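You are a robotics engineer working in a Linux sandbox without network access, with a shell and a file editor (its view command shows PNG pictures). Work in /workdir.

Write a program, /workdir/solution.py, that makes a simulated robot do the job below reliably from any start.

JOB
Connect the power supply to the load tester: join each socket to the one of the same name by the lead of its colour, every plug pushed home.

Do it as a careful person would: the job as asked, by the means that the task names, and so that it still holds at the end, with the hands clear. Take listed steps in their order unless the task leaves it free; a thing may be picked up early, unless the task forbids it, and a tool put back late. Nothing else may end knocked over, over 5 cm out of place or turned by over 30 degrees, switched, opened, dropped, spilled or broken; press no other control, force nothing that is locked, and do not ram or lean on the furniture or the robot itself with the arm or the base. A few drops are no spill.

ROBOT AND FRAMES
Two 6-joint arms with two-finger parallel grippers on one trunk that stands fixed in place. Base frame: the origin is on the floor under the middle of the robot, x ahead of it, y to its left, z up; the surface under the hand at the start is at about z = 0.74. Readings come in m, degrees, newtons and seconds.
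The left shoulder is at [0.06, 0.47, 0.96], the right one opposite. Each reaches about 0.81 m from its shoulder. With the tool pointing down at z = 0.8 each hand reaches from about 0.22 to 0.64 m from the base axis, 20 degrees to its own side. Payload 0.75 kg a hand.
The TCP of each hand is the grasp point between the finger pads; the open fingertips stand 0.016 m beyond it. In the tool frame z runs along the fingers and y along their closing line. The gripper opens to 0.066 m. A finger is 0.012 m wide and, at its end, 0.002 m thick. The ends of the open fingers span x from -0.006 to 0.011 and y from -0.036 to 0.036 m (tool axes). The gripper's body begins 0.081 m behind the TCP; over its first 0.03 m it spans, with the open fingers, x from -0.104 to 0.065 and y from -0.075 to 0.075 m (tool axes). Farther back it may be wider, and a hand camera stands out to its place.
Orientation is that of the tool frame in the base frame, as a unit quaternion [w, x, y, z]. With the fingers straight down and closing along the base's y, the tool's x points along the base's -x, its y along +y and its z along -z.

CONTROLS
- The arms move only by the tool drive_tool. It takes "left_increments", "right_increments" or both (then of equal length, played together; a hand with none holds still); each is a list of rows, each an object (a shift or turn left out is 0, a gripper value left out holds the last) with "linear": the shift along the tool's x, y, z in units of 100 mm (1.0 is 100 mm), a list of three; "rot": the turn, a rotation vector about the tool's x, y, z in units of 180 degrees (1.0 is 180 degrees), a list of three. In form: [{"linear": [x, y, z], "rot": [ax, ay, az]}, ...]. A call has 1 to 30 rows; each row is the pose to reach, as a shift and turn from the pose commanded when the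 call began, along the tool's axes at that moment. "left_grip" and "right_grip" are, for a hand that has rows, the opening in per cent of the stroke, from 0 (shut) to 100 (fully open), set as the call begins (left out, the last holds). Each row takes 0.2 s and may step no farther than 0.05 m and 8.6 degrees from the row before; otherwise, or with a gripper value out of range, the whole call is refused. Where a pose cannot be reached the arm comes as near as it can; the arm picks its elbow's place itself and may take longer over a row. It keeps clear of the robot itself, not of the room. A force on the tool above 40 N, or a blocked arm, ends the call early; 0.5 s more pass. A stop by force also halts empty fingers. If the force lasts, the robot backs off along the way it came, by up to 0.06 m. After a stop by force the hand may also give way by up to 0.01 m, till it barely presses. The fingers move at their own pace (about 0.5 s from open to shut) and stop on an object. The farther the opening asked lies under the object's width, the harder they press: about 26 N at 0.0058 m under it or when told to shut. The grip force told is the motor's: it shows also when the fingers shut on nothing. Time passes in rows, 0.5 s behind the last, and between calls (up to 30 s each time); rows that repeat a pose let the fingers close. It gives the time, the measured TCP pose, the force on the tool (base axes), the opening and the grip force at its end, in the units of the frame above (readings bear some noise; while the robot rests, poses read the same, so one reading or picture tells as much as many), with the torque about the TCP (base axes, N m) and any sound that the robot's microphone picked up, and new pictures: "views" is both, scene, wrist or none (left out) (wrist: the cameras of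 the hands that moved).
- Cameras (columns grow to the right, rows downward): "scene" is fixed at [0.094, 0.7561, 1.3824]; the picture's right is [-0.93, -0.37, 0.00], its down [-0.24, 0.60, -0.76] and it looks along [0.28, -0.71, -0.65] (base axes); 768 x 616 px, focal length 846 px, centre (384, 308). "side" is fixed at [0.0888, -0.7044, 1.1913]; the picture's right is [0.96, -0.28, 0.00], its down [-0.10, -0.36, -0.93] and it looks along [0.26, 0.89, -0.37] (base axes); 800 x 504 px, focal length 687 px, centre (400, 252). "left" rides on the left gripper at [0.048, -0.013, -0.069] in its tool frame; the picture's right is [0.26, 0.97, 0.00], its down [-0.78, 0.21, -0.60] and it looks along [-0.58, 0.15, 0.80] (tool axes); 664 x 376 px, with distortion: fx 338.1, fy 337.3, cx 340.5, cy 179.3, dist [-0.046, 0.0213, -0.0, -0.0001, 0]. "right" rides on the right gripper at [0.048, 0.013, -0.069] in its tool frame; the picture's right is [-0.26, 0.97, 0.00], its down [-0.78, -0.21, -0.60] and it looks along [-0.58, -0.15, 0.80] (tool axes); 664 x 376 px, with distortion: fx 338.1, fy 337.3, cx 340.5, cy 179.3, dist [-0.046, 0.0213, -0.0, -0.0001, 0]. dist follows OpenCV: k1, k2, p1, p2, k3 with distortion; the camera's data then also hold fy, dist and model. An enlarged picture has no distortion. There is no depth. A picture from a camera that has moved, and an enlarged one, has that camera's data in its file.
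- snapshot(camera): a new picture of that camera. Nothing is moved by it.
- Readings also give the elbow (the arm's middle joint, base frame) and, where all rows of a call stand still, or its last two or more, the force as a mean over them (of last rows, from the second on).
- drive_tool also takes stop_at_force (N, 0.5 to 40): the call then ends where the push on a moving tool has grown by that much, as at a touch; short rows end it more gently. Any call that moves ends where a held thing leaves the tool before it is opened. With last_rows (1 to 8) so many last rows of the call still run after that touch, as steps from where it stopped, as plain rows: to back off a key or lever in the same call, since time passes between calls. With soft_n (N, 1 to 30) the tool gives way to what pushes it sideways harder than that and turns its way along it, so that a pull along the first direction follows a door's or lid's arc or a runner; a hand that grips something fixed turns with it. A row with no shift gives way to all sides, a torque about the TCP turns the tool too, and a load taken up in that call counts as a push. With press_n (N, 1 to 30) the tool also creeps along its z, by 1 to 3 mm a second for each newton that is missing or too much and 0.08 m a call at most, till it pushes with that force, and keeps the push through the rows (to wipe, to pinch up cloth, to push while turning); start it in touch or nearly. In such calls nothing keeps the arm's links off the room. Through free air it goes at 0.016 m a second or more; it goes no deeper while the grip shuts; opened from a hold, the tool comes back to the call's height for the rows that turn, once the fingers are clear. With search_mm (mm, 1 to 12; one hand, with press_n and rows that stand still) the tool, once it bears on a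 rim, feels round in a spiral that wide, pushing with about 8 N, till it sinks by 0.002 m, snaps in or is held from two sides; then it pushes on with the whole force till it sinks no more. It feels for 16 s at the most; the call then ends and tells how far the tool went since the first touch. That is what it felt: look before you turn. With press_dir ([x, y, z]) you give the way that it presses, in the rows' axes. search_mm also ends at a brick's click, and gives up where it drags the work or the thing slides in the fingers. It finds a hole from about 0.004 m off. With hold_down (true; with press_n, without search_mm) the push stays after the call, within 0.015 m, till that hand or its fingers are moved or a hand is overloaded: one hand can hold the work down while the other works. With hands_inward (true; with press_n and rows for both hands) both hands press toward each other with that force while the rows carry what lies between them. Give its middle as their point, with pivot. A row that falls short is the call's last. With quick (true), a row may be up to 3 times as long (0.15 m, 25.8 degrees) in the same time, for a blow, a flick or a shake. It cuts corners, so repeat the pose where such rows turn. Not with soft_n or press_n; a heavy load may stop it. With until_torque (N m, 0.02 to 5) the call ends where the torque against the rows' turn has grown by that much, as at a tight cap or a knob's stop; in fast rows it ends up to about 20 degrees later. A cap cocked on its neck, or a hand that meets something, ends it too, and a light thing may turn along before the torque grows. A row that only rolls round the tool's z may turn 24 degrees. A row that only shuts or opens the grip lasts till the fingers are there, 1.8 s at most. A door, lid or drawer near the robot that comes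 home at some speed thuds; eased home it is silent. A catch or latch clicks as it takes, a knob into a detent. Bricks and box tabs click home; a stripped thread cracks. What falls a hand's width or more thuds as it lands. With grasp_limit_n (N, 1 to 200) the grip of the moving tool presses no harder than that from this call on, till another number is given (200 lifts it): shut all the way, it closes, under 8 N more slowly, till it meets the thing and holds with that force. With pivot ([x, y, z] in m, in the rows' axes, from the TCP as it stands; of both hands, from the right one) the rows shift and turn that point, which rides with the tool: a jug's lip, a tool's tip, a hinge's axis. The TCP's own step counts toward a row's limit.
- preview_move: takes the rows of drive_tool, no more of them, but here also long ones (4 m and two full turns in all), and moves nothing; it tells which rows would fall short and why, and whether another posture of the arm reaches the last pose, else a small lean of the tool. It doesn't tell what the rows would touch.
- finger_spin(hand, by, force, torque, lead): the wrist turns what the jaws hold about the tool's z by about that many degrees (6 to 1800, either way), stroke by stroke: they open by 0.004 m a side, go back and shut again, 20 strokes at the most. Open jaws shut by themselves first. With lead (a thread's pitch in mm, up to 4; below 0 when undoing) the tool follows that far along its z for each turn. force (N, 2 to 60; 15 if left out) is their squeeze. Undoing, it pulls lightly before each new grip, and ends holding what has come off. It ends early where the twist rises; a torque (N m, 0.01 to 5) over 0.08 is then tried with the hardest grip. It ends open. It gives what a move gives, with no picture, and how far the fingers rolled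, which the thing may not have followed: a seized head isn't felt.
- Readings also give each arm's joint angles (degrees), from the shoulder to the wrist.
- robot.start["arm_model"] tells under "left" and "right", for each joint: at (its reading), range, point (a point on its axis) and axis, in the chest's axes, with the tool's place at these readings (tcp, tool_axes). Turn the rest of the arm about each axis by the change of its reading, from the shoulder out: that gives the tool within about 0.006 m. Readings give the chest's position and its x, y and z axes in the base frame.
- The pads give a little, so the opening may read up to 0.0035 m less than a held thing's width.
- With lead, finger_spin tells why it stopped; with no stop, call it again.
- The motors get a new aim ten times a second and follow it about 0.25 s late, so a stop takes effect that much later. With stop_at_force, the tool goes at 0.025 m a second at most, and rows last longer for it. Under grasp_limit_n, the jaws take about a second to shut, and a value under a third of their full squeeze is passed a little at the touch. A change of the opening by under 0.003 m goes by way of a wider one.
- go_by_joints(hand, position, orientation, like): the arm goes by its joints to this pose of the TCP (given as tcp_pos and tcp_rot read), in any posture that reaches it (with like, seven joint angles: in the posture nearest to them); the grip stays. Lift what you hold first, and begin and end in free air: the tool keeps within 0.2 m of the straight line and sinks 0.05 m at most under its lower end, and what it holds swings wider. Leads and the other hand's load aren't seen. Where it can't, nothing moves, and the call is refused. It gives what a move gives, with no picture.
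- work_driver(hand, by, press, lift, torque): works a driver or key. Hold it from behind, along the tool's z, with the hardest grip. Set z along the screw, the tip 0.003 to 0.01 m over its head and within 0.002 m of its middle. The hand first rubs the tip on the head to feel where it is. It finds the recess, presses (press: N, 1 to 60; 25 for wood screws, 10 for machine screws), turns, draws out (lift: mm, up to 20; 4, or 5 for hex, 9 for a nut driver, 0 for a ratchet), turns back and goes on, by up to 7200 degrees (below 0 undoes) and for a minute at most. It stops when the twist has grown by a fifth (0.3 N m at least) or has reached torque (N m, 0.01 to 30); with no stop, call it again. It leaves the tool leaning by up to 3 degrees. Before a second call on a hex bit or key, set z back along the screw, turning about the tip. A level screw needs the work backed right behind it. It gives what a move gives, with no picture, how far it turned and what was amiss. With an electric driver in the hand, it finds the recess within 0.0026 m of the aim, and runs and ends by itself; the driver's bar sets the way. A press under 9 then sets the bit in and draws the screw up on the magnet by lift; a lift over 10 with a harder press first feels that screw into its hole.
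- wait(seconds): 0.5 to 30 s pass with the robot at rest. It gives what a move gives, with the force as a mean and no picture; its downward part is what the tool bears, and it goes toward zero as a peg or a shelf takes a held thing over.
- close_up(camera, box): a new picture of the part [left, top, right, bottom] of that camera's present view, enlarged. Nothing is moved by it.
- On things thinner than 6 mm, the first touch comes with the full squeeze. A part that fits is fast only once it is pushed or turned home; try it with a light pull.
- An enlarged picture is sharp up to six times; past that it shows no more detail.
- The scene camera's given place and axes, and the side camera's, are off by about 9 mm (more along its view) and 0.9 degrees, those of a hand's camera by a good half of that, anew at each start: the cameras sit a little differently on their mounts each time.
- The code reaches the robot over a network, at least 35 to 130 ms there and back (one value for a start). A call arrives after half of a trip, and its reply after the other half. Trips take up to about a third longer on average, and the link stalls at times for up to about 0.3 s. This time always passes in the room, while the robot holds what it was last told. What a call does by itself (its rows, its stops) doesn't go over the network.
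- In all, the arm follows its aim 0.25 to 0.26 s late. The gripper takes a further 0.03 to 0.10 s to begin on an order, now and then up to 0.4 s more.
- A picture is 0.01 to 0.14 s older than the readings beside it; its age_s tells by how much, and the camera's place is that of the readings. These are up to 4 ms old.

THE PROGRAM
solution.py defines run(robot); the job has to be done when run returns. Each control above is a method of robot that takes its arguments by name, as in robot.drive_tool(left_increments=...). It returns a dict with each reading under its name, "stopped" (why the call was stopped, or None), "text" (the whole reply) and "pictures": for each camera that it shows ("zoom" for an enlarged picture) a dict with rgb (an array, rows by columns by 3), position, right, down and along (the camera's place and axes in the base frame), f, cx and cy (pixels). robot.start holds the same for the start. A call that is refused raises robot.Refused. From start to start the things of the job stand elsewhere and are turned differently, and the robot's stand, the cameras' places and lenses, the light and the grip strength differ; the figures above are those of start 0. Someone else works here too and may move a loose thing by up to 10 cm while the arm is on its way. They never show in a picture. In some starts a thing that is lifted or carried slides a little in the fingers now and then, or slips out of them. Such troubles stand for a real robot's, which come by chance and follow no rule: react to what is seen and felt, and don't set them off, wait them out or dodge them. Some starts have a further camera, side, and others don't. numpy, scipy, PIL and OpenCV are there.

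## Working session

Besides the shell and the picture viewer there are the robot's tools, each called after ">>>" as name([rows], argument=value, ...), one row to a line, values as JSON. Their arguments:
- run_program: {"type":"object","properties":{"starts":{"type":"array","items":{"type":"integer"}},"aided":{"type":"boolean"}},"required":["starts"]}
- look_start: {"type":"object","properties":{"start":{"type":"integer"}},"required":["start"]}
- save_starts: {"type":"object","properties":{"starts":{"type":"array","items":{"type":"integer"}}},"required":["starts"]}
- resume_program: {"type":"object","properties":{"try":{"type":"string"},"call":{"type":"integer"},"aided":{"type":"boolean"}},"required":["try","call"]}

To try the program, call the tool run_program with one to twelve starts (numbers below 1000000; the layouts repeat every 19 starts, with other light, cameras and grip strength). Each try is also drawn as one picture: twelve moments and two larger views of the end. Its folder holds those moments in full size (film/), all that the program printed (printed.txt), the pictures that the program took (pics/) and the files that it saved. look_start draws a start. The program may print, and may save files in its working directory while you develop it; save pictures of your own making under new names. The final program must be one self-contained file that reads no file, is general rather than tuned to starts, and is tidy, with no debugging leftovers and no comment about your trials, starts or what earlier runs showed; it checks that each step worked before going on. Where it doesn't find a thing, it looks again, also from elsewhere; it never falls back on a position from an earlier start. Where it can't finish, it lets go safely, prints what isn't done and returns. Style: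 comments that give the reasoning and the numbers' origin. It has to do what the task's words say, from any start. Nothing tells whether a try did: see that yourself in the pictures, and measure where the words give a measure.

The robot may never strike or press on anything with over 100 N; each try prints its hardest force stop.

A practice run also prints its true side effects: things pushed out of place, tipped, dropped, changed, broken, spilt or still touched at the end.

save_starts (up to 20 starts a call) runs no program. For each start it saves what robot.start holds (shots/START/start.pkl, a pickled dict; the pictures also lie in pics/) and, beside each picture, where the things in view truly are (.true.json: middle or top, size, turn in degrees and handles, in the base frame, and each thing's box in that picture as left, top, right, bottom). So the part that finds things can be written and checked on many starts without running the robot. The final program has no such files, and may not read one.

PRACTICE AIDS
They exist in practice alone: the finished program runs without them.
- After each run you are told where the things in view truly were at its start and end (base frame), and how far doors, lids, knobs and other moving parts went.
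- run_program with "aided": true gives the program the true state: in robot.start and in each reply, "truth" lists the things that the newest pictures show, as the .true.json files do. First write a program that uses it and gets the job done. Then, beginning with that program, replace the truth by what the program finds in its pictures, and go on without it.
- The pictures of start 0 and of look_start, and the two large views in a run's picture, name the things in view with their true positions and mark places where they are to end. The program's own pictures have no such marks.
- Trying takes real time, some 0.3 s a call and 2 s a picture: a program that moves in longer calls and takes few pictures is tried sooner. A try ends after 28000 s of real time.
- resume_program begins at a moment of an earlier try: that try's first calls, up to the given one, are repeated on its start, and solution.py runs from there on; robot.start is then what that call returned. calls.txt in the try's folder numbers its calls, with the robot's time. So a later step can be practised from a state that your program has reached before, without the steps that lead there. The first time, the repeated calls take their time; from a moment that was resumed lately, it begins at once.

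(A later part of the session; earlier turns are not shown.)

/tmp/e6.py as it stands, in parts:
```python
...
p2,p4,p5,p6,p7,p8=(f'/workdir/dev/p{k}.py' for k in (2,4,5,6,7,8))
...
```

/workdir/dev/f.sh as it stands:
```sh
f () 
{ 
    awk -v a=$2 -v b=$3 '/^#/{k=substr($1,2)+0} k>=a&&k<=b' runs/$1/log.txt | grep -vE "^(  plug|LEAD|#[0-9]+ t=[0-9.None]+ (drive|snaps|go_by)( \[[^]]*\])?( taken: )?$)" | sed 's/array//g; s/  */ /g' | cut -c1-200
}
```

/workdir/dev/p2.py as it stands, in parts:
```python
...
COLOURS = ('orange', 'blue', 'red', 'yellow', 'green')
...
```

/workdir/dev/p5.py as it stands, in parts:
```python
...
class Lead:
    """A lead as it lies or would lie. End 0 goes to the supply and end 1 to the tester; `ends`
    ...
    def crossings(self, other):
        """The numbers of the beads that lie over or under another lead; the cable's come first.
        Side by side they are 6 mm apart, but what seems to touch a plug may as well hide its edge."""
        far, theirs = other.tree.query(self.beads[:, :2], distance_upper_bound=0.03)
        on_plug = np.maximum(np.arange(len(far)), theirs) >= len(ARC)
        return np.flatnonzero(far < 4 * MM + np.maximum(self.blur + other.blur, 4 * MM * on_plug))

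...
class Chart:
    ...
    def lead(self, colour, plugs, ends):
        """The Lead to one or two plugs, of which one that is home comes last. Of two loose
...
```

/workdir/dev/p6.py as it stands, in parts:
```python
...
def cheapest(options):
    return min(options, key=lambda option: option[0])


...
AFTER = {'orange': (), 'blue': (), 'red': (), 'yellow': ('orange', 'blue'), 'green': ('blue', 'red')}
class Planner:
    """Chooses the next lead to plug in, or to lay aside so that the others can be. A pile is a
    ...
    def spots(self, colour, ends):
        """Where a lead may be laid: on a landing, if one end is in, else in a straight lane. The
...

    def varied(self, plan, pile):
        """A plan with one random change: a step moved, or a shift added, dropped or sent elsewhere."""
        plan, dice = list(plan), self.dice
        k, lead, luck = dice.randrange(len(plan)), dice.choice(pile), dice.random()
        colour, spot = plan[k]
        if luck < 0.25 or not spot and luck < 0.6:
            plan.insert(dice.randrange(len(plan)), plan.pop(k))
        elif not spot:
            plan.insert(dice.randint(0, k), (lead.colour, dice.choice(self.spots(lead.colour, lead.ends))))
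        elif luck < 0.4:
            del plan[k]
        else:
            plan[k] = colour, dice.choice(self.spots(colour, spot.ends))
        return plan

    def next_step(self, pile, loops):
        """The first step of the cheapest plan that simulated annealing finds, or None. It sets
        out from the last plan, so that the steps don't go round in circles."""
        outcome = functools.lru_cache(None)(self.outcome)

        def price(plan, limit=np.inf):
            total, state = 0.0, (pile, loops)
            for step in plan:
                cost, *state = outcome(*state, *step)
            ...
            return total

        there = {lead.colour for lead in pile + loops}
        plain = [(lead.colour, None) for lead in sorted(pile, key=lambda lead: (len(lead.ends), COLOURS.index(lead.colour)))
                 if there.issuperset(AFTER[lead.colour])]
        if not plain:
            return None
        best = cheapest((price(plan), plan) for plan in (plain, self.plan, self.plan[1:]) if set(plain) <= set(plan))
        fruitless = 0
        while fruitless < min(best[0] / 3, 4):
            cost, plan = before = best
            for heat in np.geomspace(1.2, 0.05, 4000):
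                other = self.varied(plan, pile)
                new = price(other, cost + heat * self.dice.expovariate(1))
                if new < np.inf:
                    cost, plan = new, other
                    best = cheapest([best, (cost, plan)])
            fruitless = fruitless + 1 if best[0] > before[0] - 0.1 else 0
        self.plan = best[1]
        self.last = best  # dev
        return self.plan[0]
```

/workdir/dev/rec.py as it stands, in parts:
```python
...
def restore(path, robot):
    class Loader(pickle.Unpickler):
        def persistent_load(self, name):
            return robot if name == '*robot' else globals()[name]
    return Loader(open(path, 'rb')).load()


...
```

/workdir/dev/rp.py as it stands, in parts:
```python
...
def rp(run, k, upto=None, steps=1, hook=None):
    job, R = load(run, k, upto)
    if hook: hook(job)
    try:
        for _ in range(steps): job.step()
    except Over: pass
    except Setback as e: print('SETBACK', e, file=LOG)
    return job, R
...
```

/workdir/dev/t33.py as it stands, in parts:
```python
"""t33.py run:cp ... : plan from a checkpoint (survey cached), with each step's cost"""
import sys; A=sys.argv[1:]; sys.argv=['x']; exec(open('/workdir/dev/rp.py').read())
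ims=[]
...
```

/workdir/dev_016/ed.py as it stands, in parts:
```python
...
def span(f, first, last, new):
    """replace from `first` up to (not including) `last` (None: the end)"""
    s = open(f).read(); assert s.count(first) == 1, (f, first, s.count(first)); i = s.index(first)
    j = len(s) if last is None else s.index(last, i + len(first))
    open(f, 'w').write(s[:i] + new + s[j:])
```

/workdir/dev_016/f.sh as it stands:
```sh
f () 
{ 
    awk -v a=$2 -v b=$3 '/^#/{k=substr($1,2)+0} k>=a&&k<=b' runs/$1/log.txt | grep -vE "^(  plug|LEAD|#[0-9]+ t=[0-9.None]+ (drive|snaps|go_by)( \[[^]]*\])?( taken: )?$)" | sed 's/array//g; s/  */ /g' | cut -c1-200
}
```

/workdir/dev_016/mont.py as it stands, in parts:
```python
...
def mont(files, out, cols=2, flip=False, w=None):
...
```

```bash
cd /workdir; cat dev/p1.py dev/p3.py
```

```text
import collections
import contextlib
import copy
import functools
import itertools
import math
import random

import cv2
import numpy as np
from scipy import ndimage
from scipy.optimize import least_squares
from scipy.spatial import cKDTree
from scipy.spatial.transform import Rotation
from scipy.special import ellipe, ellipk

MM = 0.001
DEG = np.pi / 180
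HANDS = ('left', 'right')
UP = np.array([0.0, 0.0, 1.0])


# ---------------------------------------------------------------- poses
# A pose is a 4 x 4 matrix. A step is six numbers, a shift and a rotation
# vector, in the pose's own axes.

def pose(position=(0, 0, 0), rotation=np.eye(3)):
    T = np.eye(4)
    T[:3, :3], T[:3, 3] = rotation, position
    return T


def turn(vector):
    return cv2.Rodrigues(np.asarray(vector, float))[0]


def turned(yaw=0.0, pitch=0.0, roll=0.0):
    return turn((0, 0, yaw)) @ turn((0, pitch, 0)) @ turn((roll, 0, 0))


def inverse(T):
    return pose(-T[:3, :3].T @ T[:3, 3], T[:3, :3].T)


def stepped(T, step):
    return T @ pose(step[:3], turn(step[3:]))


def step_to(A, B):
    D = inverse(A) @ B
    return np.r_[D[:3, 3], Rotation.from_matrix(D[:3, :3]).as_rotvec()]


def between(A, B, share):
    return stepped(A, share * step_to(A, B))


def shifted(T, shift):
    return pose(shift) @ T


def place(T, points):
    return np.asarray(points) @ T[:3, :3].T + T[:3, 3]


def heading(T):
    return np.arctan2(T[1, 0], T[0, 0])


def wrap(angle):
    return (angle + np.pi) % (2 * np.pi) - np.pi


def norm(v):
    return np.linalg.norm(v, axis=-1)


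def unit(v):
    return v / np.maximum(norm(v), 1e-12)[..., None]


def carried(T):
    """The matrix that turns a step of T's parent frame into the same step in T's axes."""
    R = T[:3, :3].T
    return np.block([[R, -R @ np.cross(np.eye(3), T[:3, 3])], [np.zeros((3, 3)), R]])


def tool_axes(lean):
    """Fingers closing along y and pointing down, leaning their tips towards +x."""
    return turned(pitch=-lean) @ np.diag([-1.0, 1.0, -1.0])


class Chain:
    """One arm's kinematics, from the model that the robot gives at the start."""

    def __init__(self, model, chest):
        real = [k for k, axis in enumerate(model['axis']) if np.any(axis)]
        self.real = real
        self.limits = np.array(model['range'])[real] * DEG
        self.axes = unit(np.array(model['axis'], float)[real])
        self.points = np.array(model['point'])[real] + chest
        axes = Rotation.from_matrix(np.array(model['tool_axes']).T).as_matrix()
        self.tool = pose(np.array(model['tcp']) + chest, axes)
        # Turn every joint back to its zero, where the arm stands upright.
        back = -np.array(model['at'])[real] * DEG
        self.tool, (self.axes, self.points) = self.forward(back), self.hinges(back)
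        self.shoulder, elbow, wrist = self.points[[1, 2, 4]]
        self.upper, self.fore = norm(elbow - self.shoulder), norm(wrist - elbow)
        self.crank = np.arctan2(*(elbow - self.shoulder)[[0, 2]])
        self.wrist = place(inverse(self.tool), wrist)

    def links(self, q):
        frames, T = [], np.eye(4)
        for axis, point, angle in zip(self.axes, self.points, q):
            R = turn(axis * angle)
            T = T @ pose(point - R @ point, R)
            frames.append(T)
        return np.array(frames)

    def hinges(self, q):
        """Each joint's axis and a point on it."""
        frames = self.links(q)
        axes, points = (np.einsum('kij,kj->ki', frames[:, :3, :3], v) for v in (self.axes, self.points))
        return axes, points + frames[:, :3, 3]

    def forward(self, q):
        return self.links(q)[-1] @ self.tool

    def margin(self, q):
        """How far these angles keep every joint from its end and the wrist from going straight.
        The robot itself stays about 4 degrees short of a joint's end."""
        low, high = self.limits.T
        return min(min((q - low).min(), (high - q).min()) - 4 * DEG, q[4] - 6 * DEG)

    def joints(self, T):
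        """The elbow-up joint angles for a tool pose, or None if it is too far."""
        w = place(T, self.wrist) - self.shoulder
        out, far = np.hypot(w[0], w[1]), norm(w)
        cosine = (self.upper ** 2 + far ** 2 - self.fore ** 2) / (2 * self.upper * far)
        if abs(cosine) > 1:
            return None
        upper = np.arctan2(out, w[2]) - np.arccos(cosine)
        fore = np.arctan2(out - self.upper * np.sin(upper), w[2] - self.upper * np.cos(upper))
        swing = np.arctan2(w[1], w[0])
        M = turned(swing, fore).T @ T[:3, :3] @ self.tool[:3, :3].T
        spin = np.sign(self.axes[:, 2])
        return np.array([swing * spin[0], upper - self.crank, fore - upper + self.crank,
                         np.arctan2(M[1, 2], M[0, 2]) * spin[3], np.arccos(np.clip(M[2, 2], -1, 1)),
                         np.arctan2(M[2, 1], -M[2, 0]) * spin[5]])


def plug_patches(view, camera, colour, level):
    """Patches of a lead's colour that are thicker than its cable, each as the point where
    the ray through its middle meets that level. The cable's radius is 3 mm and the thinnest
    plug's half width 6.5 mm; the threshold lies between them."""
    mask = np.uint8(colour_scores(view.rgb)[..., COLOURS.index(colour)] > 0.45)
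    mask = cv2.morphologyEx(mask, cv2.MORPH_CLOSE, np.ones((3, 3), np.uint8))
    radius = cv2.distanceTransform(mask, cv2.DIST_L2, 5) - 0.5
    rows, columns = np.nonzero(radius > 2)
    rays = view.rays(np.c_[columns, rows])
    far = (level - camera[2, 3]) / np.minimum(rays @ camera[2, :3], -1e-3)
    thick = (radius[rows, columns] * far * rays[:, 2] ** 1.5 / view.f[0] > 4.4 * MM) & (far < 1.0)
    core = np.zeros_like(mask)
    core[rows[thick], columns[thick]] = 1
    labels = cv2.connectedComponents(core)[1][rows, columns]
    return [place(camera, (rays * far[:, None])[labels == k].mean(0)) for k in np.unique(labels[thick])]


class Patch:
    """The pixels about a place in a picture, to compare a plug's looks with."""

    def __init__(self, view, middle, colour):
        across = unit(np.cross(middle, (0, 1, 0)))
        grid = np.stack(np.meshgrid(*[np.arange(-33, 34, 1.75) * MM] * 2), -1).reshape(-1, 2)
        points = middle + grid @ [across, np.cross(unit(middle), across)]
        self.points = points[view.shows(points)]
        rgb = sample(view.rgb, view.project(np.r_[self.points, [middle]])[None])
        self.tint = colour_scores(rgb)[0, :-1, colour]
        self.light = rgb[0, :-1].max(-1)

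    def likeness(self, plug, T):
        """0 to 1: body and cable coloured, nothing of that colour round them, the boot
        darker than the nose."""
        back = inverse(T)
        points = place(back, self.points)
        entries = np.array([part.entry(back[:3, 3], points) for part in plug.parts])
        label = np.where(entries.min(0) < np.inf, entries.argmin(0), 4)

        def mean(values, part, unseen):
            return (values[label == part].sum() + unseen) / ((label == part).sum() + 1)

        body = mean(self.tint, 0, 0)
        stray = self.tint[label >= 2].sum() / ((label == 0).sum() + 20)
        usual = mean(self.light, 0, 100)
        contrast = np.clip((mean(self.light, 3, 0.7 * usual) - mean(self.light, 2, 0.7 * usual)) / usual, -0.5, 0.5)
        return 0.5 * (body - stray) + 0.2 * mean(self.tint, 1, 0.5) + 0.6 * contrast


def find_plugs(view, camera, colour, table, wanted, expected=None):
    """The plugs of that colour that lie on the table at places which `wanted` accepts.
    Gives their Fits, each with a `likeness`. Seen at a flat angle, a patch tells little of
    a plug's heading, so the pose where one is `expected` is tried as well."""
    plug, fits, back = Plug(colour), [], inverse(camera)
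    choices = [[pose(point - MM * UP, turned(yaw)) for yaw in np.arange(0, 360, 15) * DEG]
               for point in plug_patches(view, camera, colour, table + 7.5 * MM) if wanted(point)]
    for guesses in choices + ([] if expected is None else [[expected]]):
        guesses = back @ guesses
        if not view.shows(guesses[0, :3, 3]):
            continue
        patch = Patch(view, guesses[0, :3, 3], plug.colour)
        guess = max(guesses, key=lambda T: patch.likeness(plug, T))
        # Flat on the table, or propped up by a cable: the latter has to show in the picture.
        flat, propped = (np.diag([8 * MM, 8 * MM, lift * MM, tilt * DEG, tilt * DEG, 25 * DEG]) ** 2
                         for lift, tilt in ((1.0, 1.5), (4.0, 12.0)))
        fit = fit_edges(view, plug, guess, guess, flat, (5, 3, 1.5, 0.7))
        other = fit_edges(view, plug, fit.T, guess, propped, (3, 2, 1.2, 0.7))
        if other.share > fit.share + 0.15:
            fit = other
        fit.likeness = patch.likeness(plug, fit.T)
        fits.append(fit)
    return fits
```

```bash
cd /workdir; cat dev/p2.py
```

```text
# ---------------------------------------------------------------- the things
# Sizes in mm, measured in close-up pictures of the parts.

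COLOURS = ('orange', 'blue', 'red', 'yellow', 'green')
DARK = len(COLOURS)  # the fingers' "colour"
# Hue and how far it may stray, in degrees. Overexposed yellow drifts to 60.
HUES = {'red': (1, 11), 'orange': (24, 9), 'yellow': (49, 14), 'green': (132, 20), 'blue': (220, 16)}
# A box's frame: on the table under the middle of its panel, x into the box.
BOXES = {'supply': (140, 150, 86), 'tester': (110, 260, 58)}  # depth, width, height
SOCKETS = {
    'supply': {'orange': (46.7, 26.0), 'blue': (-6.0, 26.0), 'red': (-52.6, 26.0),
               'yellow': (14.3, 62.2), 'green': (-30.3, 62.2)},
    'tester': {'orange': (98.8, 27.0), 'yellow': (42.2, 27.0), 'blue': (-6.4, 27.0),
               'green': (-52.9, 27.0), 'red': (-103.5, 27.0)}}
WIDTH = {'orange': 42.4, 'blue': 17.2, 'red': 25.6, 'yellow': 21.4, 'green': 13.0}
NOSE_HEIGHT = {c: 6.0 if c == 'red' else 9.6 for c in COLOURS}
FRAME_HEIGHT = {c: 16.7 if c == 'red' else 20.4 for c in COLOURS}
FRAME_RIM = 6.6
# The same in metres.
TABLE = 0.74
CABLE, RADIUS = 0.4, 3 * MM  # the cable's length between the boots, and its radius
TAIL = 21 * MM               # from a plug's middle to the end of its boot
NOSE = 22.6 * MM             # from a plug's middle to the end of its nose
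HOME = 12.9 * MM             # from a plug's middle to the panel, when it is home
LYING = TABLE + 6.5 * MM     # the height of a lying plug's middle
P = dict(front=12.9, back=-12.9, r=1.2, bw=1.6, bh=5.0, tail=-21.0, tw=3.6, nose=22.6, nw=2.1, grow=-0.05, hh=6.45)
F = dict(x0=-1.5, x1=8.2, y0=0.05, t=2.6, zt=16.0, a=0.358, b=0.207, c=0.098, d=0.416)


def socket_at(box, colour):
    return np.array([0.0, *SOCKETS[box][colour]]) * MM


class Solid:
    """A convex body between two rectangles that stand across one axis. Each rectangle
    is given as its place on that axis and its ranges on the other two, in mm."""

    def __init__(self, axis, first, second):
        corners = [np.insert([u, v], axis, at) for at, us, vs in (first, second) for u in us for v in vs]
        self.corners = np.array(corners, float) * MM
        # Corners are numbered in binary; a face is the four that agree in one bit.
        faces = [self.corners[[k for k in range(8) if (k >> bit & 1) == side]] for bit in range(3) for side in (0, 1)]
        normals = unit(np.array([np.cross(f[3] - f[0], f[2] - f[1]) for f in faces]))
        middles = np.mean(faces, 1)
        self.normals = normals * np.sign(((middles - self.corners.mean(0)) * normals).sum(1))[:, None]
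        self.offsets = (self.normals * middles).sum(1)

    def outline(self, eye, pitch, trim, bevel=0.0):
        """Points on the silhouette as seen from `eye`: rows of place, direction, the way
        out and the edge's number. Corners are left out by `trim`."""
        facing, rows = self.normals @ eye > self.offsets, [np.zeros((0, 10))]
        for k, bit in itertools.product(range(8), range(3)):
            sides = [2 * b + (k >> b & 1) for b in range(3) if b != bit]
            if k >> bit & 1 or facing[sides[0]] == facing[sides[1]]:
                continue
            a, b = self.corners[[k, k | 1 << bit]]
            along, length = unit(b - a), norm(b - a) - 2 * trim * MM
            count = max(2, int(round(length / MM / pitch)))
            points = (a + b) / 2 + np.outer((np.arange(count) + 0.5) / count - 0.5, along) * length
            ridge = self.normals[sides].sum(0)
            out = unit(np.cross(along, a - eye))
            out *= np.sign(out @ ridge)
            rows.append(np.c_[points + bevel * MM * (out - ridge), np.tile([*along, *out, 3 * k + bit], (count, 1))])
        return np.concatenate(rows)

    def entry(self, eye, points, grown=0.0):
        """Where the ray from `eye` through each point enters, as a share of the way to
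        the point; infinite where it misses."""
        speed = (points - eye) @ self.normals.T
        share = (self.offsets + grown * MM - self.normals @ eye) / np.where(np.abs(speed) < 1e-12, 1e-12, speed)
        enter = np.where(speed < 0, share, 0).max(-1)
        return np.where(enter <= np.where(speed >= 0, share, np.inf).min(-1), enter, np.inf)


class Edges:
    """Points on a thing's edges, each with the edge's direction, the way out of the
    coloured patch, the edge's number and the patch's colour."""

    def __init__(self, rows):
        self.rows = rows
        self.points, self.along, self.out = rows[:, :3], rows[:, 3:6], rows[:, 6:9]
        self.segment, self.colour = rows[:, 9].astype(int), rows[:, 10].astype(int)

    def only(self, chosen):
        return Edges(self.rows[chosen])


def tinted(rows, colour, first=0):
    return np.c_[rows[:, :9], rows[:, 9] + first, np.full(len(rows), colour)]


class Panel:
    """A box's panel. Its edges are those of the sockets' coloured frames."""
    depth = 2.5

    def __init__(self, box):
        rows = []
        for k, colour in enumerate(COLOURS):
            y, z = SOCKETS[box][colour]
            w, h = (WIDTH[colour] + FRAME_RIM) / 2, FRAME_HEIGHT[colour] / 2
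            frame = Solid(0, *((x, (y - w, y + w), (z - h, z + h)) for x in (0, 1)))
            rows.append(tinted(frame.outline(socket_at(box, colour) - (1e3, 0, 0), 1.5, 2), k, 24 * k))
        self.frames = Edges(np.concatenate(rows))
        depth, width, height = BOXES[box]
        self.case = Solid(0, *((x, (-width / 2, width / 2), (0, height)) for x in (0, depth)))

    def edges(self, eye):
        return self.frames


@functools.lru_cache(None)
class Plug:
    """A plug's shape, about its middle, with x along its nose: a cream nose, a coloured
    body with rounded edges, and a black boot that tapers to the cable."""
    depth = 1.5

    def __init__(self, colour):
        def section(x, half_width, half_height):
            return x, (-half_width, half_width), (-half_height, half_height)

        self.colour, half, nose = COLOURS.index(colour), WIDTH[colour] / 2, NOSE_HEIGHT[colour] / 2
        self.body = Solid(0, section(P['back'], half + P['grow'], P['hh']), section(P['front'], half + P['grow'], P['hh']))
        self.nose = Solid(0, section(P['front'], half - P['nw'], nose), section(P['nose'], half - P['nw'], nose))
        self.boot = Solid(0, section(P['tail'], P['tw'], P['tw']), section(P['back'], half - P['bw'], P['bh']))
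        self.stub = Solid(0, section(P['tail'] - 10, 2.5, 2.5), section(P['tail'], 2.5, 2.5))
        self.parts = (self.body, self.stub, self.boot, self.nose)

    def edges(self, eye):
        """Where the body's colour ends: its own silhouette, and the other parts' before it."""
        rows = self.body.outline(eye, 1.0, 1.5, P['r'])
        free = [part.entry(eye, rows[:, :3], 0.5) > 1 for part in (self.nose, self.boot)]
        found = [tinted(rows[free[0] & free[1]], self.colour)]
        for k, part in enumerate((self.nose, self.boot)):
            rows = part.outline(eye, 1.0, 1.0) * np.r_[np.ones(6), -np.ones(3), 1]
            behind = self.body.entry(eye, rows[:, :3] - 0.8 * MM * rows[:, 6:9])
            found.append(tinted(rows[(behind > 0.98) & (behind < np.inf)], self.colour, 24 * (k + 1)))
        return Edges(np.concatenate(found))


class Fingers:
    """The two fingers at some opening, in the tool frame."""
    depth = 1.5

    def __init__(self, opening, length=30):
        def section(up, side):
            inner = opening / MM / 2 + F['y0']
            return (F['zt'] - up, (F['x0'] - F['a'] * up, F['x1'] + F['b'] * up),
                    (side * (inner + F['c'] * up), side * (inner + F['t'] + F['d'] * up)))

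        self.top = (F['zt'] - length) * MM
        self.solids = [Solid(2, section(0, side), section(length, side)) for side in (-1, 1)]

    def edges(self, eye):
        rows = np.concatenate([tinted(solid.outline(eye, 1.0, 0.5), DARK, 24 * k)
                               for k, solid in enumerate(self.solids)])
        return Edges(rows[rows[:, 2] > self.top + 1e-5])


@functools.lru_cache(None)
def hand_points(opening):
    """Points on the outside of the fingers, the rail and both camera mounts, in the tool frame."""
    fingers = Fingers(opening, 65).solids
    points = [(1 - k) * solid.corners[:4] + k * solid.corners[4:] for solid in fingers for k in np.linspace(0, 1, 7)]
    rail = itertools.product((-22, 22), np.linspace(-75, 75, 16), (-72, -95))
    front = itertools.product(np.linspace(-104, -30, 5), (-22, 22), [-81])
    rear = itertools.product((40, 65), (-25, 25), (-57, -81))
    return np.concatenate(points + [np.array([*rail, *front, *rear]) * MM])


# ---------------------------------------------------------------- pictures

def colour_scores(rgb):
    """For each pixel and each of COLOURS, 0 to 1: how surely it has that colour. The last
    score is darkness, as a logarithm, so that its steps don't depend on the exposure."""
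    hsv = cv2.cvtColor(np.float32(rgb) / 255, cv2.COLOR_RGB2HSV)
    vivid = np.clip((hsv[..., 1] - 0.24) / 0.16, 0, 1) * np.clip((hsv[..., 1] * hsv[..., 2] - 0.04) / 0.04, 0, 1)
    scores = []
    for colour in COLOURS:
        hue, spread = HUES[colour]
        off = np.abs((hsv[..., 0] - hue + 180) % 360 - 180)
        scores.append(vivid * np.clip((spread - off) / 4 + 0.5, 0, 1))
    return np.stack(scores + [-np.log(np.clip(hsv[..., 2], 0.2, 0.6))], -1)


def sample(image, uv):
    uv = np.float32(uv)
    return cv2.remap(image, uv[..., 0], uv[..., 1], cv2.INTER_LINEAR, borderMode=cv2.BORDER_REPLICATE)


class View:
    """A picture with its camera's lens. `screens` lists what is known to block the sight:
    (solid, the camera's pose in that solid's frame, margin in mm)."""

    def __init__(self, picture):
        self.rgb = np.float32(picture['rgb'])
        self.size = np.array(self.rgb.shape[1::-1])
        self.f = np.array([picture['f'], picture.get('fy', picture['f'])])
        # The centre is given from the picture's corner; pixels are counted by their middles.
        self.centre = np.array([picture['cx'], picture['cy']]) - 0.5
        self.k1, self.k2 = picture.get('dist', (0, 0))[:2]
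        axes = np.array([picture['right'], picture['down'], picture['along']]).T
        self.read = pose(picture['position'], Rotation.from_matrix(axes).as_matrix())
        self.screens = []
        self.arm = self.q = self.opening = None  # whose camera took it, at what joint angles and opening

    def fingers(self, margin):
        """The hand's own fingers, as screens."""
        return [(solid, self.arm.mount, margin) for solid in Fingers(self.opening, 75).solids]

    def project(self, X):
        xy = X[..., :2] / np.maximum(X[..., 2:], 1e-3)
        r2 = np.minimum((xy ** 2).sum(-1, keepdims=True), 3.0)
        return xy * (1 + self.k1 * r2 + self.k2 * r2 ** 2) * self.f + self.centre

    def rays(self, uv):
        bent = (np.asarray(uv, float) - self.centre) / self.f
        xy = bent
        for _ in range(4):
            r2 = (xy ** 2).sum(-1, keepdims=True)
            xy = bent / (1 + self.k1 * r2 + self.k2 * r2 ** 2)
        return unit(np.concatenate([xy, np.ones_like(xy[..., :1])], -1))

    def shows(self, X):
        """Which points, in the camera's axes, are in the picture and not hidden."""
        uv = self.project(X)
        seen = ((uv >= 3) & (uv <= self.size - 4)).all(-1) & (X[..., 2] > 0.01)
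        for solid, camera, margin in self.screens:
            seen &= solid.entry(camera[:3, 3], place(camera, X), margin) >= 1
        return seen


def find_edges(view, uv, normal, colour, reach, depth):
    """Look along each normal, up to `reach` pixels, for the place where its colour ends.
    The colour is to fill `depth` pixels before it. Gives the offsets and their worth."""
    side = int(np.clip(depth, 2, 5))
    steps = np.arange(-reach - side, reach + side + 1)
    scores = colour_scores(sample(view.rgb, uv[:, None] + steps[:, None] * normal[:, None]))
    total = np.cumsum(scores[np.arange(len(uv)), :, colour], 1)
    total = np.pad(total, ((0, 0), (1, 0)))
    fall = (2 * total[:, side:-side] - total[:, :-2 * side] - total[:, 2 * side:]) / side
    places = np.arange(fall.shape[1]) - reach - 0.5
    best = np.argmax(fall - 0.3 * (places / (reach + 1)) ** 2, 1)
    offset, worth = places[best], fall[np.arange(len(uv)), best]
    # Finer: where the pixels are half way between the colours on the two sides.
    half = min(side + 0.5, 3.0)
    steps = np.linspace(-half, half, 13)
    for _ in range(2):
        line = sample(view.rgb, uv[:, None] + (offset[:, None] + steps)[..., None] * normal[:, None])
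        line = line - 0.7 * line.mean(-1, keepdims=True)
        inner, outer = line[:, :2].mean(1), line[:, -2:].mean(1)
        change = inner - outer
        share = np.einsum('nkc,nc->nk', line - outer[:, None], change) / ((change ** 2).sum(1)[:, None] + 1)
        share = np.clip(share, -0.2, 1.2)
        offset = offset + np.clip((share.mean(1) - 0.5) * 2 * half * 13 / 12, -1.5, 1.5)
    return offset, np.clip((worth - 0.25) / 0.3, 0, 1) * np.clip(norm(change) / 12, 0, 1)


class Fit:
    """A thing's pose in a camera's axes, what the picture alone tells of it (the
    curvature and slope of its misfit for a step), and how many edge points were found."""

    def __init__(self, T, information, pull, found, expected):
        self.T, self.information, self.pull = T, information, pull
        self.found, self.expected, self.share = found, expected, found / max(expected, 1)


def fit_edges(view, thing, T, prior, spread, reaches=(4, 2, 1, 0.5)):
    """Move the pose T till the thing's edges lie on the picture's. `prior` is the pose
    believed beforehand and `spread` the covariance of a step from it. The search narrows
    through `reaches`, in mm."""
    stiffness = np.linalg.inv(spread)
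    for reach in reaches:
        edges = thing.edges(inverse(T)[:3, 3])
        edges = edges.only(view.shows(place(T, edges.points)))
        points = edges.points
        if len(points) < 6:
            return Fit(T, np.zeros((6, 6)), np.zeros(6), 0, len(points))
        scale = view.f[0] * MM / place(T, points.mean(0))[2]
        pixels = int(np.clip(round(reach * scale), 2, 150))
        uv, along, out = (view.project(place(T, points + 1e-4 * way)) for way in (0, edges.along, edges.out))
        normal = unit(along - uv)[:, ::-1] * (1, -1)
        normal *= np.where((normal * (out - uv)).sum(1) < 0, -1, 1)[:, None]
        offset, worth = find_edges(view, uv, normal, edges.colour, pixels, thing.depth * scale)
        target = uv + offset[:, None] * normal
        # The points of one edge share its error, so together they count as two or three.
        crowd = np.maximum(np.bincount(edges.segment)[edges.segment] / 2.5, 1)
        noise = np.hypot(0.2, 0.04 * scale)

        def misses(pose_):
            return ((view.project(place(pose_, points)) - target) * normal).sum(1)

        for narrowing in (0.7, 0.45, 0.3, 0.2):
            miss = misses(T)
            J = np.stack([(misses(stepped(T, d)) - miss) / 1e-5 for d in np.eye(6) * 1e-5], 1)
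            band = max(pixels * narrowing, 2 * noise)
            weight = worth / (1 + (miss / band) ** 2) ** 2 / crowd / max(noise, band / 3) ** 2
            information = J.T @ (weight[:, None] * J)
            pull = J.T @ (weight * miss)
            step = -np.linalg.solve(information + stiffness, pull + stiffness @ step_to(prior, T))
            T = stepped(T, step)
    hit = (worth > 0.3) & (np.abs(misses(T)) < max(0.9, 0.25 * scale))
    fit = Fit(T, information, pull + information @ step, int(hit.sum()), len(points))
    fit.edges, fit.hit, fit.target, fit.normal, fit.worth, fit.miss = edges, hit, target, normal, worth, misses(T) / scale  # dev
    return fit


def spread_of(shift, angle):
    return np.diag(np.r_[np.ones(3) * shift * MM, np.ones(3) * angle * DEG] ** 2)


def frame_blobs(view):
    """Hollow patches of colour, as (colour, ray to the middle, angular width)."""
    blobs, scores = [], colour_scores(view.rgb)
    for k, colour in enumerate(COLOURS):
        mask = np.uint8(scores[..., k] > 0.4)
        for contour in cv2.findContours(mask, cv2.RETR_EXTERNAL, cv2.CHAIN_APPROX_SIMPLE)[0]:
            hull = cv2.convexHull(contour)
            moments = cv2.moments(hull)
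            if moments['m00'] < 40:
                continue
            middle = np.array([moments['m10'], moments['m01']]) / moments['m00']
            core = middle + 0.25 * (hull[:, 0] - middle)
            if sample(np.float32(mask), core[None]).mean() < 0.35:
                blobs.append((colour, view.rays(middle), max(cv2.minAreaRect(hull)[1]) / view.f[0]))
    return blobs


def find_panel(view, camera, box, table):
    """Find a box by its pattern of frames, knowing only that it stands on the table and
    faces the robot. Gives its Fit, or None."""
    blobs, best, R = frame_blobs(view), None, camera[:3, :3].T
    tried = set()
    for pair in itertools.combinations(blobs, 2):
        if pair[0][0] == pair[1][0]:
            continue
        across = [np.eye(3) - np.outer(ray, ray) for _, ray, _ in pair]
        shift = -np.linalg.solve(sum(across) + 1e-9 * np.eye(3),
                                 sum(A @ R @ socket_at(box, b[0]) for A, b in zip(across, pair)))
        T = pose(shift, R)
        if shift[2] < 0.03 or abs((camera @ T)[2, 3] - table) > 0.06:
            continue
        matched = {}
        for k, (colour, ray, width) in enumerate(blobs):
            X = place(T, socket_at(box, colour))
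            size = width * norm(X) / MM / (WIDTH[colour] + FRAME_RIM)
            if norm(X - ray * (X @ ray)) < 0.011 and 0.5 < size < 1.9:
                matched[colour] = k
        key = tuple(sorted(matched.values()))
        if len(matched) < 3 or key in tried:
            continue
        tried.add(key)

        def misses(step):
            X = place(stepped(T, step), [socket_at(box, blobs[k][0]) for k in key])
            return np.r_[(unit(X) - [blobs[k][1] for k in key]).ravel() / 0.004, step[3:] / (4 * DEG)]

        near = stepped(T, least_squares(misses, np.zeros(6), loss='soft_l1', x_scale=0.01).x)
        fit = fit_edges(view, Panel(box), near, T, spread_of(40, 5))
        if fit.found > 70 and (best is None or fit.found > best.found):
            best = fit
    return best
```

```bash
cd /workdir; ls v/pile_*; ls runs | tail -20; cat dev/rp.py; cat dev/ed.py
```

```text
v/pile_018_start0_0.pkl
v/pile_018_start1_0.pkl
v/pile_018_start2_0.pkl
v/pile_018_start4_0.pkl
v/pile_018_start5_0.pkl
v/pile_018_start6_0.pkl
014_start12
014_start2
014_start6
014_start9
015_start1
015_start10
015_start9
016_start0
016_start1
016_start10
016_start3
016_start4
016_start7
017_start4
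018_start0
018_start1
018_start2
018_start4
018_start5
018_start6
"""rp(run, cp) steps the present code from a checkpoint against the recorded replies."""
import sys, glob; sys.path.insert(0, '/workdir/dev')
from replay import Replay, Over
from mont import mont
REPLAY = True
for _f in sorted(glob.glob('/workdir/dev/p[0-9]*.py')) + ['/workdir/dev/rec.py']:
    exec(compile(open(_f).read(), _f, 'exec'))
exec('def overlay' + open('/workdir/dev/lib.py').read().split('def overlay')[1].split('\nU =')[0])
Arm.berth = 0.0; Eyes.pile = Eyes.lifted = (); Rig.heard = set()
def load(run, k, upto=None):
    R = Replay('/workdir/runs/' + run, upto); R.k = k
    rec = Recorder(R); rec.calls = [None] * (k + 1)
    job = restore(f'/workdir/runs/{run}/cp_{k:03d}.pkl', rec)
    if job.planner and not hasattr(job.planner, 'dice'): job.planner = Planner(job.arms, job.bench)
    return job, R
def rp(run, k, upto=None, steps=1, hook=None):
    job, R = load(run, k, upto)
    if hook: hook(job)
    try:
        for _ in range(steps): job.step()
    except Over: pass
    except Setback as e: print('SETBACK', e, file=LOG)
    return job, R
if __name__ == '__main__' and len(sys.argv) > 2:
    rp(sys.argv[1], int(sys.argv[2]), int(sys.argv[3]) if len(sys.argv) > 3 else None)
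    print(LOG.getvalue())
def view_at(job, R, k, hand):
    job.rig.note(R.full(k)); arm = job.arms[HANDS.index(hand)]
    return job.rig.views([arm])[arm]
def sub(f, a, b, n=1):
    s = open(f).read(); assert s.count(a) >= 1, (f, a); assert n != 1 or s.count(a) == 1, (f, a, s.count(a))
    open(f, 'w').write(s.replace(a, b))
def span(f, first, last, new):
    """replace from `first` up to (not including) `last` (None: the end)"""
    s = open(f).read(); assert s.count(first) == 1, (f, first, s.count(first)); i = s.index(first)
    j = len(s) if last is None else s.index(last, i + len(first))
    open(f, 'w').write(s[:i] + new + s[j:])
```

```bash
cd /workdir; cat > dev/t34.py <<'E'
"""t34.py cache... : compare searches"""
import sys; A=sys.argv[1:]; sys.argv=['x']; exec(open('/workdir/dev/rp.py').read())
def search(self, pile, loops, hot, cold, n, rounds, varied, fresh):
    outcome = functools.lru_cache(None)(self.outcome)
    def price(plan, limit=np.inf):
        total, state = 0.0, (pile, loops)
        for step in plan:
            cost, *state = outcome(*state, *step)
            total += cost
            if total >= limit: return np.inf
        return total
    there = {lead.colour for lead in pile + loops}
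    plain = [(lead.colour, None) for lead in sorted(pile, key=lambda lead: (len(lead.ends), COLOURS.index(lead.colour))) if there.issuperset(AFTER[lead.colour])]
    best = first = price(plain), plain
    for r in range(rounds):
        cost, plan = first if fresh else best
        for heat in np.geomspace(hot, cold, n):
            other = varied(self, plan, pile)
            new = price(other, cost + heat * self.dice.expovariate(1))
            if new < np.inf:
                cost, plan = new, other
                best = cheapest([best, (cost, plan)])
    return best
def twice(self, plan, pile):
    plan = self.varied(plan, pile)
    return self.varied(plan, pile) if self.dice.random() < 0.3 else plan
for a in A:
    arms,b,pile,rgb,corner=restore(f'v/pile_{a}_0.pkl',None); pile=tuple(Lead(*l) for l in pile)
    pl=Planner(arms,b); loops=()
    search(pl,pile,loops,1.2,0.05,3000,1,Planner.varied,0)
    for name,args in dict(a=(1.2,.05,4000,4,Planner.varied,0),b=(1.0,.2,16000,1,Planner.varied,0),c=(1.0,.15,4000,4,Planner.varied,1),d=(2.0,.15,4000,4,Planner.varied,1),e=(1.0,.15,4000,4,twice,1),f=(0.6,.1,2000,8,Planner.varied,1)).items():
        t=time.time(); res=[search(pl,pile,loops,*args) for _ in range(4)]
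        print(a,name,f'{(time.time()-t)/4:.0f}s',*[f'{r[0]:.1f}' for r in res],' '.join(c[0]+('>' if s else '') for c,s in cheapest(res)[1]),flush=True)
E
export OMP_NUM_THREADS=1 OPENBLAS_NUM_THREADS=1; (timeout 560 python3 dev/t34.py 018_start0 > v/a.txt 2>&1 &  timeout 560 python3 dev/t34.py 018_start4 > v/b.txt 2>&1; wait); cat v/a.txt v/b.txt
```

```text
018_start0 a 15s 12.7 12.7 12.7 12.7 g> r b> y> b o> g o y
018_start0 b 10s 12.7 12.8 12.7 10.4 r> b> g> y> r b g o> o y
018_start0 c 13s 12.8 10.5 12.7 10.4 r> b> g> y> r b g o> o y
018_start0 d 7s 10.4 10.4 10.5 10.5 r> b> g> y> r b g o> o y
018_start0 e 5s 11.2 10.5 10.4 12.7 r> b> g> y> r b g o> o y
018_start0 f 5s 10.7 10.5 10.4 11.4 r> b> g> y> r b o> g o y
018_start4 a 15s 11.5 9.5 11.5 11.0 y> g> r o y> g> b g y
018_start4 b 9s 11.5 9.5 11.3 11.1 y> g> r o y> g> b g y
018_start4 c 8s 10.5 11.4 11.3 10.3 y> g> r o y> g> b g y
018_start4 d 8s 11.5 10.2 11.5 11.5 y> o> y> g> g> r o b g y
018_start4 e 4s 10.9 9.5 8.9 11.5 y> o> g> y> r o b g y
018_start4 f 5s 10.3 11.1 10.5 10.5 y> r> g> o y> r g> b g y
```

```bash
cd /workdir; export OMP_NUM_THREADS=1 OPENBLAS_NUM_THREADS=1; cat > dev/t35.py <<'E'
import sys; A=sys.argv[1:]; sys.argv=['x']; exec(open('/workdir/dev/rp.py').read())
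ims=[]
for a in A:
    arms,b,pile,rgb,corner=restore(f'v/pile_{a}_0.pkl',None); pile=tuple(Lead(*l) for l in pile)
    print(a,''.join(l.colour[0] for l in pile),[(x.colour[0]+y.colour[0]) for x,y in itertools.combinations(pile,2) if len(x.crossings(y))])
    im=cv2.resize(rgb[::-1,::-1,::-1],None,fx=2,fy=2); ims.append(im[20:420,60:860].copy())
mont(ims,'v/m.jpg',2)
E
python3 dev/t35.py 018_start0 018_start4 018_start5 018_start2; grep -m5 LEAD runs/018_start4/log.txt; cat dev/t25.py | head -30
```

```text
018_start0 obryg ['br', 'yg']
018_start4 ogbyr ['gy', 'by', 'br']
018_start5 obryg []
018_start2 orbyg ['rb']
LEAD orange [True, True] [267.6 317.8 746.1  91.9  -0.9   0.2] [ 269.5 -124.1  746.1  -92.3   -1.1   -0.1]
LEAD blue [True, True] [494.  339.2 746.6  70.    0.    0.3] [ 322.3  -68.8  746.  -113.2    0.4    1.5]
LEAD red [True, True] [368.1 225.7 747.7  93.   -1.3  -0.2] [ 400.2 -215.1  747.   -81.3   -1.6    0. ]
LEAD green [True, True] [490.1 252.8 747.3  94.4   2.4   0.6] [ 462.  -187.2  746.8 -100.8   -1.2   -0. ]
LEAD yellow [True, True] [420.9 338.8 747.7 109.1   0.9  -0.1] [514.6 -92.6 746.9 -87.6   0.4   1. ]
import sys; A=sys.argv[1:]; sys.argv=['x']; exec(open('/workdir/dev/rp.py').read())
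for a in A:
    run,k=a.split(':'); job,R=load(run,int(k)); pile=job.eyes.survey(); ch=job.eyes.chart
    print(a,'pile',[l.colour for l in pile])
    for p,q in itertools.permutations(pile,2):
        if len(p.crossings(q)): d=q.tree.query(p.cable[:,:2])[0]; print('  ',p.colour,q.colour,round(float(ch.hidden(p,q)),2),'min d',round(d.min()/MM,1),(d<4*MM).sum(), (d<9*MM).sum())
```

View /workdir/v/m.jpg

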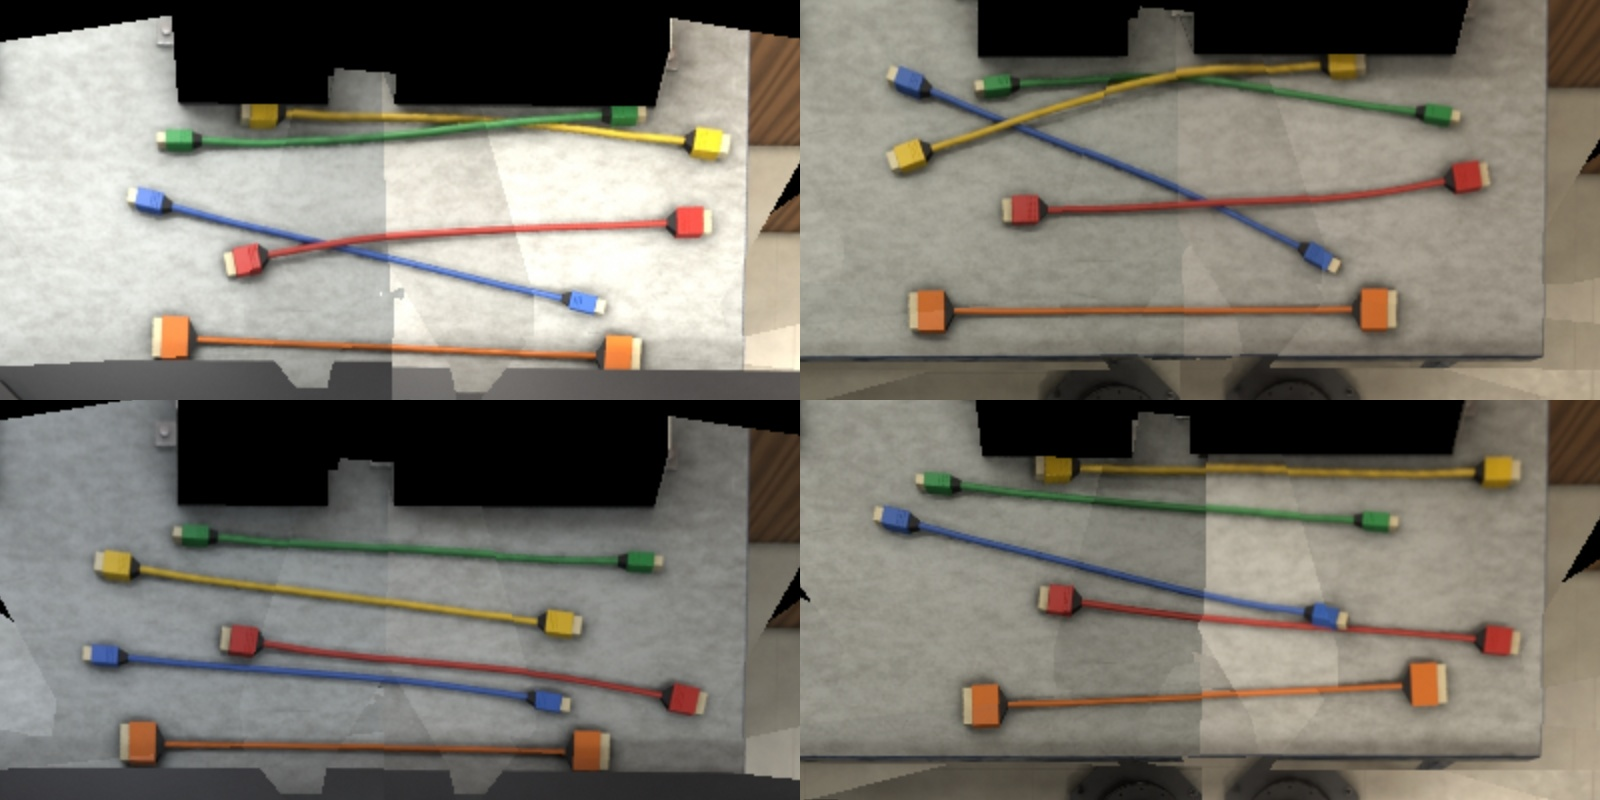

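```bash
cd /workdir; export OMP_NUM_THREADS=1 OPENBLAS_NUM_THREADS=1; python3 - <<'E'
import sys; sys.path.insert(0,'dev')
from ed import *
span('dev/p6.py', '    def varied(self, plan, pile):', '    def next_step', '''    def varied(self, plan, pile):
        """A plan with a random change or a few: a step moved, or a shift added, dropped or sent elsewhere."""
        plan, dice = list(plan), self.dice
        k, lead, luck = dice.randrange(len(plan)), dice.choice(pile), dice.random()
        colour, spot = plan[k]
        if luck < 0.25 or not spot and luck < 0.6:
            plan.insert(dice.randrange(len(plan)), plan.pop(k))
        elif not spot:
            plan.insert(dice.randint(0, k), (lead.colour, dice.choice(self.spots(lead.colour, lead.ends))))
        elif luck < 0.4:
            del plan[k]
        else:
            plan[k] = colour, dice.choice(self.spots(colour, spot.ends))
        return self.varied(plan, pile) if dice.random() < 0.3 else plan

''')
span('dev/p6.py', '        fruitless = 0\n', '        self.plan = best[1]', '''        # Rounds set out from the best plan and afresh by turns. The dearer it is, the more may be fruitless.
        fruitless = 0
        while fruitless < min(best[0] * 0.7, 8):
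            before = best
            cost, plan = (price(plain), plain) if fruitless % 3 else best
            for heat in np.geomspace(1.5, 0.08, 4000):
                other = self.varied(plan, pile)
                new = price(other, cost + heat * self.dice.expovariate(1))
                if new < np.inf:
                    cost, plan = new, other
                    best = cheapest([best, (cost, plan)])
            fruitless = fruitless + 1 if best[0] > before[0] - 0.1 else 0
''')
E
(REP=3 timeout 560 python3 dev/t33.py 018_start0:0 018_start5:0 018_start1:0 > v/a.txt 2>&1 & REP=3 timeout 560 python3 dev/t33.py 018_start4:0 018_start2:0 018_start6:0 > v/b.txt 2>&1; wait); cat v/a.txt v/b.txt
```

```text
018_start0:0 136s obryg lrrrr 10.34: r> 1.0, b> 1.2, g> 3.3, y> 2.0, r 0.0, b 0.0, g 0.3, o> 1.9, o 0.1, y 0.6
018_start0:0 35s obryg lrrrr 10.33: r> 1.0, b> 1.2, g> 3.3, y> 2.0, r 0.0, b 0.0, o> 1.9, g 0.3, o 0.1, y 0.6
018_start0:0 17s obryg lrrrr 10.35: r> 1.0, b> 1.2, g> 3.3, y> 2.0, r 0.0, b 0.0, o> 1.9, g 0.3, o 0.1, y 0.6
018_start5:0 44s obryg rrrrr 8.14: y> 1.1, g> 1.4, r 0.1, b 0.1, g 0.5, o> 1.9, o 0.2, y 3.0
018_start5:0 34s obryg rrrrr 7.15: r> 1.1, y> 1.1, g> 1.4, r 0.1, b 0.1, g 0.3, o> 1.9, o 0.2, y 1.0
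018_start5:0 18s obryg rrrrr 7.12: r> 1.1, y> 1.1, g> 1.4, r 0.1, b 0.1, o> 1.9, g 0.5, o 0.2, y 0.8
018_start1:0 42s obryg lrrrr 5.71: o> 1.0, y> 1.1, g> 3.0, r 0.0, b 0.0, g 0.5, o 0.2, y 0.0
018_start1:0 20s obryg lrrrr 6.16: b> 1.0, y> 1.2, g> 3.0, r 0.0, b 0.0, g 0.5, o 0.5, y 0.0
018_start1:0 15s obryg lrrrr 5.98: y> 1.4, g> 3.0, r 0.0, b 0.0, g 0.5, o 0.1, y 1.0
018_start4:0 158s ogbyr lrrrr 8.75: y> 2.3, o> 1.2, y> 1.0, g> 1.6, r 0.5, o 0.7, b 1.5, g 0.0, y 0.0
018_start4:0 40s ogbyr lrrrr 9.59: y> 3.1, g> 1.7, r 0.0, o 0.7, y> 1.0, g> 1.5, b 1.5, g 0.0, y 0.0
018_start4:0 24s ogbyr lrrrr 8.75: o> 1.2, y> 2.3, y> 1.0, g> 1.6, r 0.5, o 0.7, b 1.5, g 0.0, y 0.0
018_start2:0 50s orbyg lrrrr 5.54: b> 1.4, g> 1.2, y> 1.8, b 0.0, r 0.3, g 0.5, o 0.3, y 0.0
018_start2:0 33s orbyg lrrrr 5.54: b> 1.4, g> 1.2, y> 1.8, b 0.0, r 0.3, g 0.5, o 0.3, y 0.0
018_start2:0 15s orbyg lrrrr 5.54: y> 1.8, b> 1.4, g> 1.2, b 0.0, r 0.3, g 0.5, o 0.3, y 0.0
018_start6:0 31s obryg rrrrr 5.12: y> 1.1, g> 1.1, r> 1.6, r 0.0, b 0.2, g 0.3, o 0.6, y 0.3
018_start6:0 8s obryg rrrrr 5.04: y> 1.1, g> 1.1, r> 1.6, r 0.0, b 0.1, g 0.3, o 0.6, y 0.3
018_start6:0 9s obryg rrrrr 5.04: y> 1.1, g> 1.1, r> 1.6, r 0.0, b 0.1, g 0.3, o 0.6, y 0.3
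```

```bash
cd /workdir; source dev/f.sh; f 018_start5 17 50; tail -30 runs/018_start5/printed.txt | cut -c1-300
```

```text
PLAN r> 7.02 ['r>', 'y>', 'g>', 'r', 'b', 'o>', 'g', 'o', 'y'] [259. 207.7]
TAKE ('left', 0.01, 'plug', ([2., 0., 2.]), ([ -0., 0., -24.])) ('right', 0.07, 'plug', ([2., 0., 2.]), ([ -0., 0., -12.]))
refit left 2 [-3.3 0.5 1.6 -0.1 1.9 -2.2]
refit right 2 [-1.6 -1.5 -1.4 -0.8 0.8 0.3]
refit left 2 [-0.1 0.1 -0.2 -0. -0. -0.1]
refit right 2 [-0.7 -0.2 0.3 -0.1 0.1 -0.1]
down left [-0.9 -0.3 0.7 -0.2 -0.3 -0.1] [335.7 199.4 746.7] [ 0.9 -0.8 -1.3]
down right [-0.4 -0.6 0.9 0. 0. -0. ] [ 277.6 -231.9 743.1] [0.6 0.5 0.8]
shut left 24.7 [-0.7 0.2 0.2 -0. 0. -0. ]
shut right 24.6 [-0.9 0. 1.1 -0.1 -0. -0.1]
SETBACK the left hand has no proper hold on the red lead
PLAN b> 6.91 ['b>', 'y>', 'g>', 'b', 'r', 'g', 'o>', 'o', 'y'] [319. 237.7]
TAKE ('left', 0.0, 'plug', ([2., 0., 2.]), ([ -0., 0., -24.])) ('right', 0.11, 'plug', ([2., 0., 2.]), ([ -0., -6., -12.]))
refit left 2 [-1.9 1.2 1.8 0.6 0.9 -0.2]
refit right 2 [-1.4 -2.5 -2.4 -1.7 -1.1 -0.3]
refit left 2 [ 0.3 -0.2 0.1 0.3 -0.1 0. ]
refit right 2 [-1. 0.3 0.9 0.6 0.6 0.6]
down left [ 0.5 -0.5 -0.4 -0. -0.1 0.1] [321.6 334.3 746.6] [ 1.4 -0.5 1.4]
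down right [ 0.1 0.4 0.1 0.1 -0. -0. ] [276.5 -98.6 742.9] [-1. -2.2 0.2]
shut left 16.0 [ 0.4 0.6 -0.1 -0.1 0.1 0.1]
shut right 16.1 [ 0.9 -0.5 -0.6 6. 0.2 1.2]
SETBACK the left hand has no proper hold on the blue lead
Setback: the left hand has no proper hold on the red lead.
Setback: the left hand has no proper hold on the blue lead.
Setback: stopped in row 1 (left hand): the force on the tool passed its limit at 40 N (the readings are from after the stop); the commanded pose is now the measured one.
Setback: the right hand has no proper hold on the orange lead.
Setback: the left hand has no proper hold on the orange lead.
While letting go: stopped in row 1 (left hand): the force on the tool passed its limit at 40 N (the readings are from after the stop); the commanded pose is now the measured one.
All ten plugs are home.
r>@17 !27 b>@37 !46 b>@56 y>@74 g>@93 b@111 r@146 g@196 o>@236 !242 o>@250 !255 o>@261 !267 o>@276 o@292 y@333 t 947.2
```

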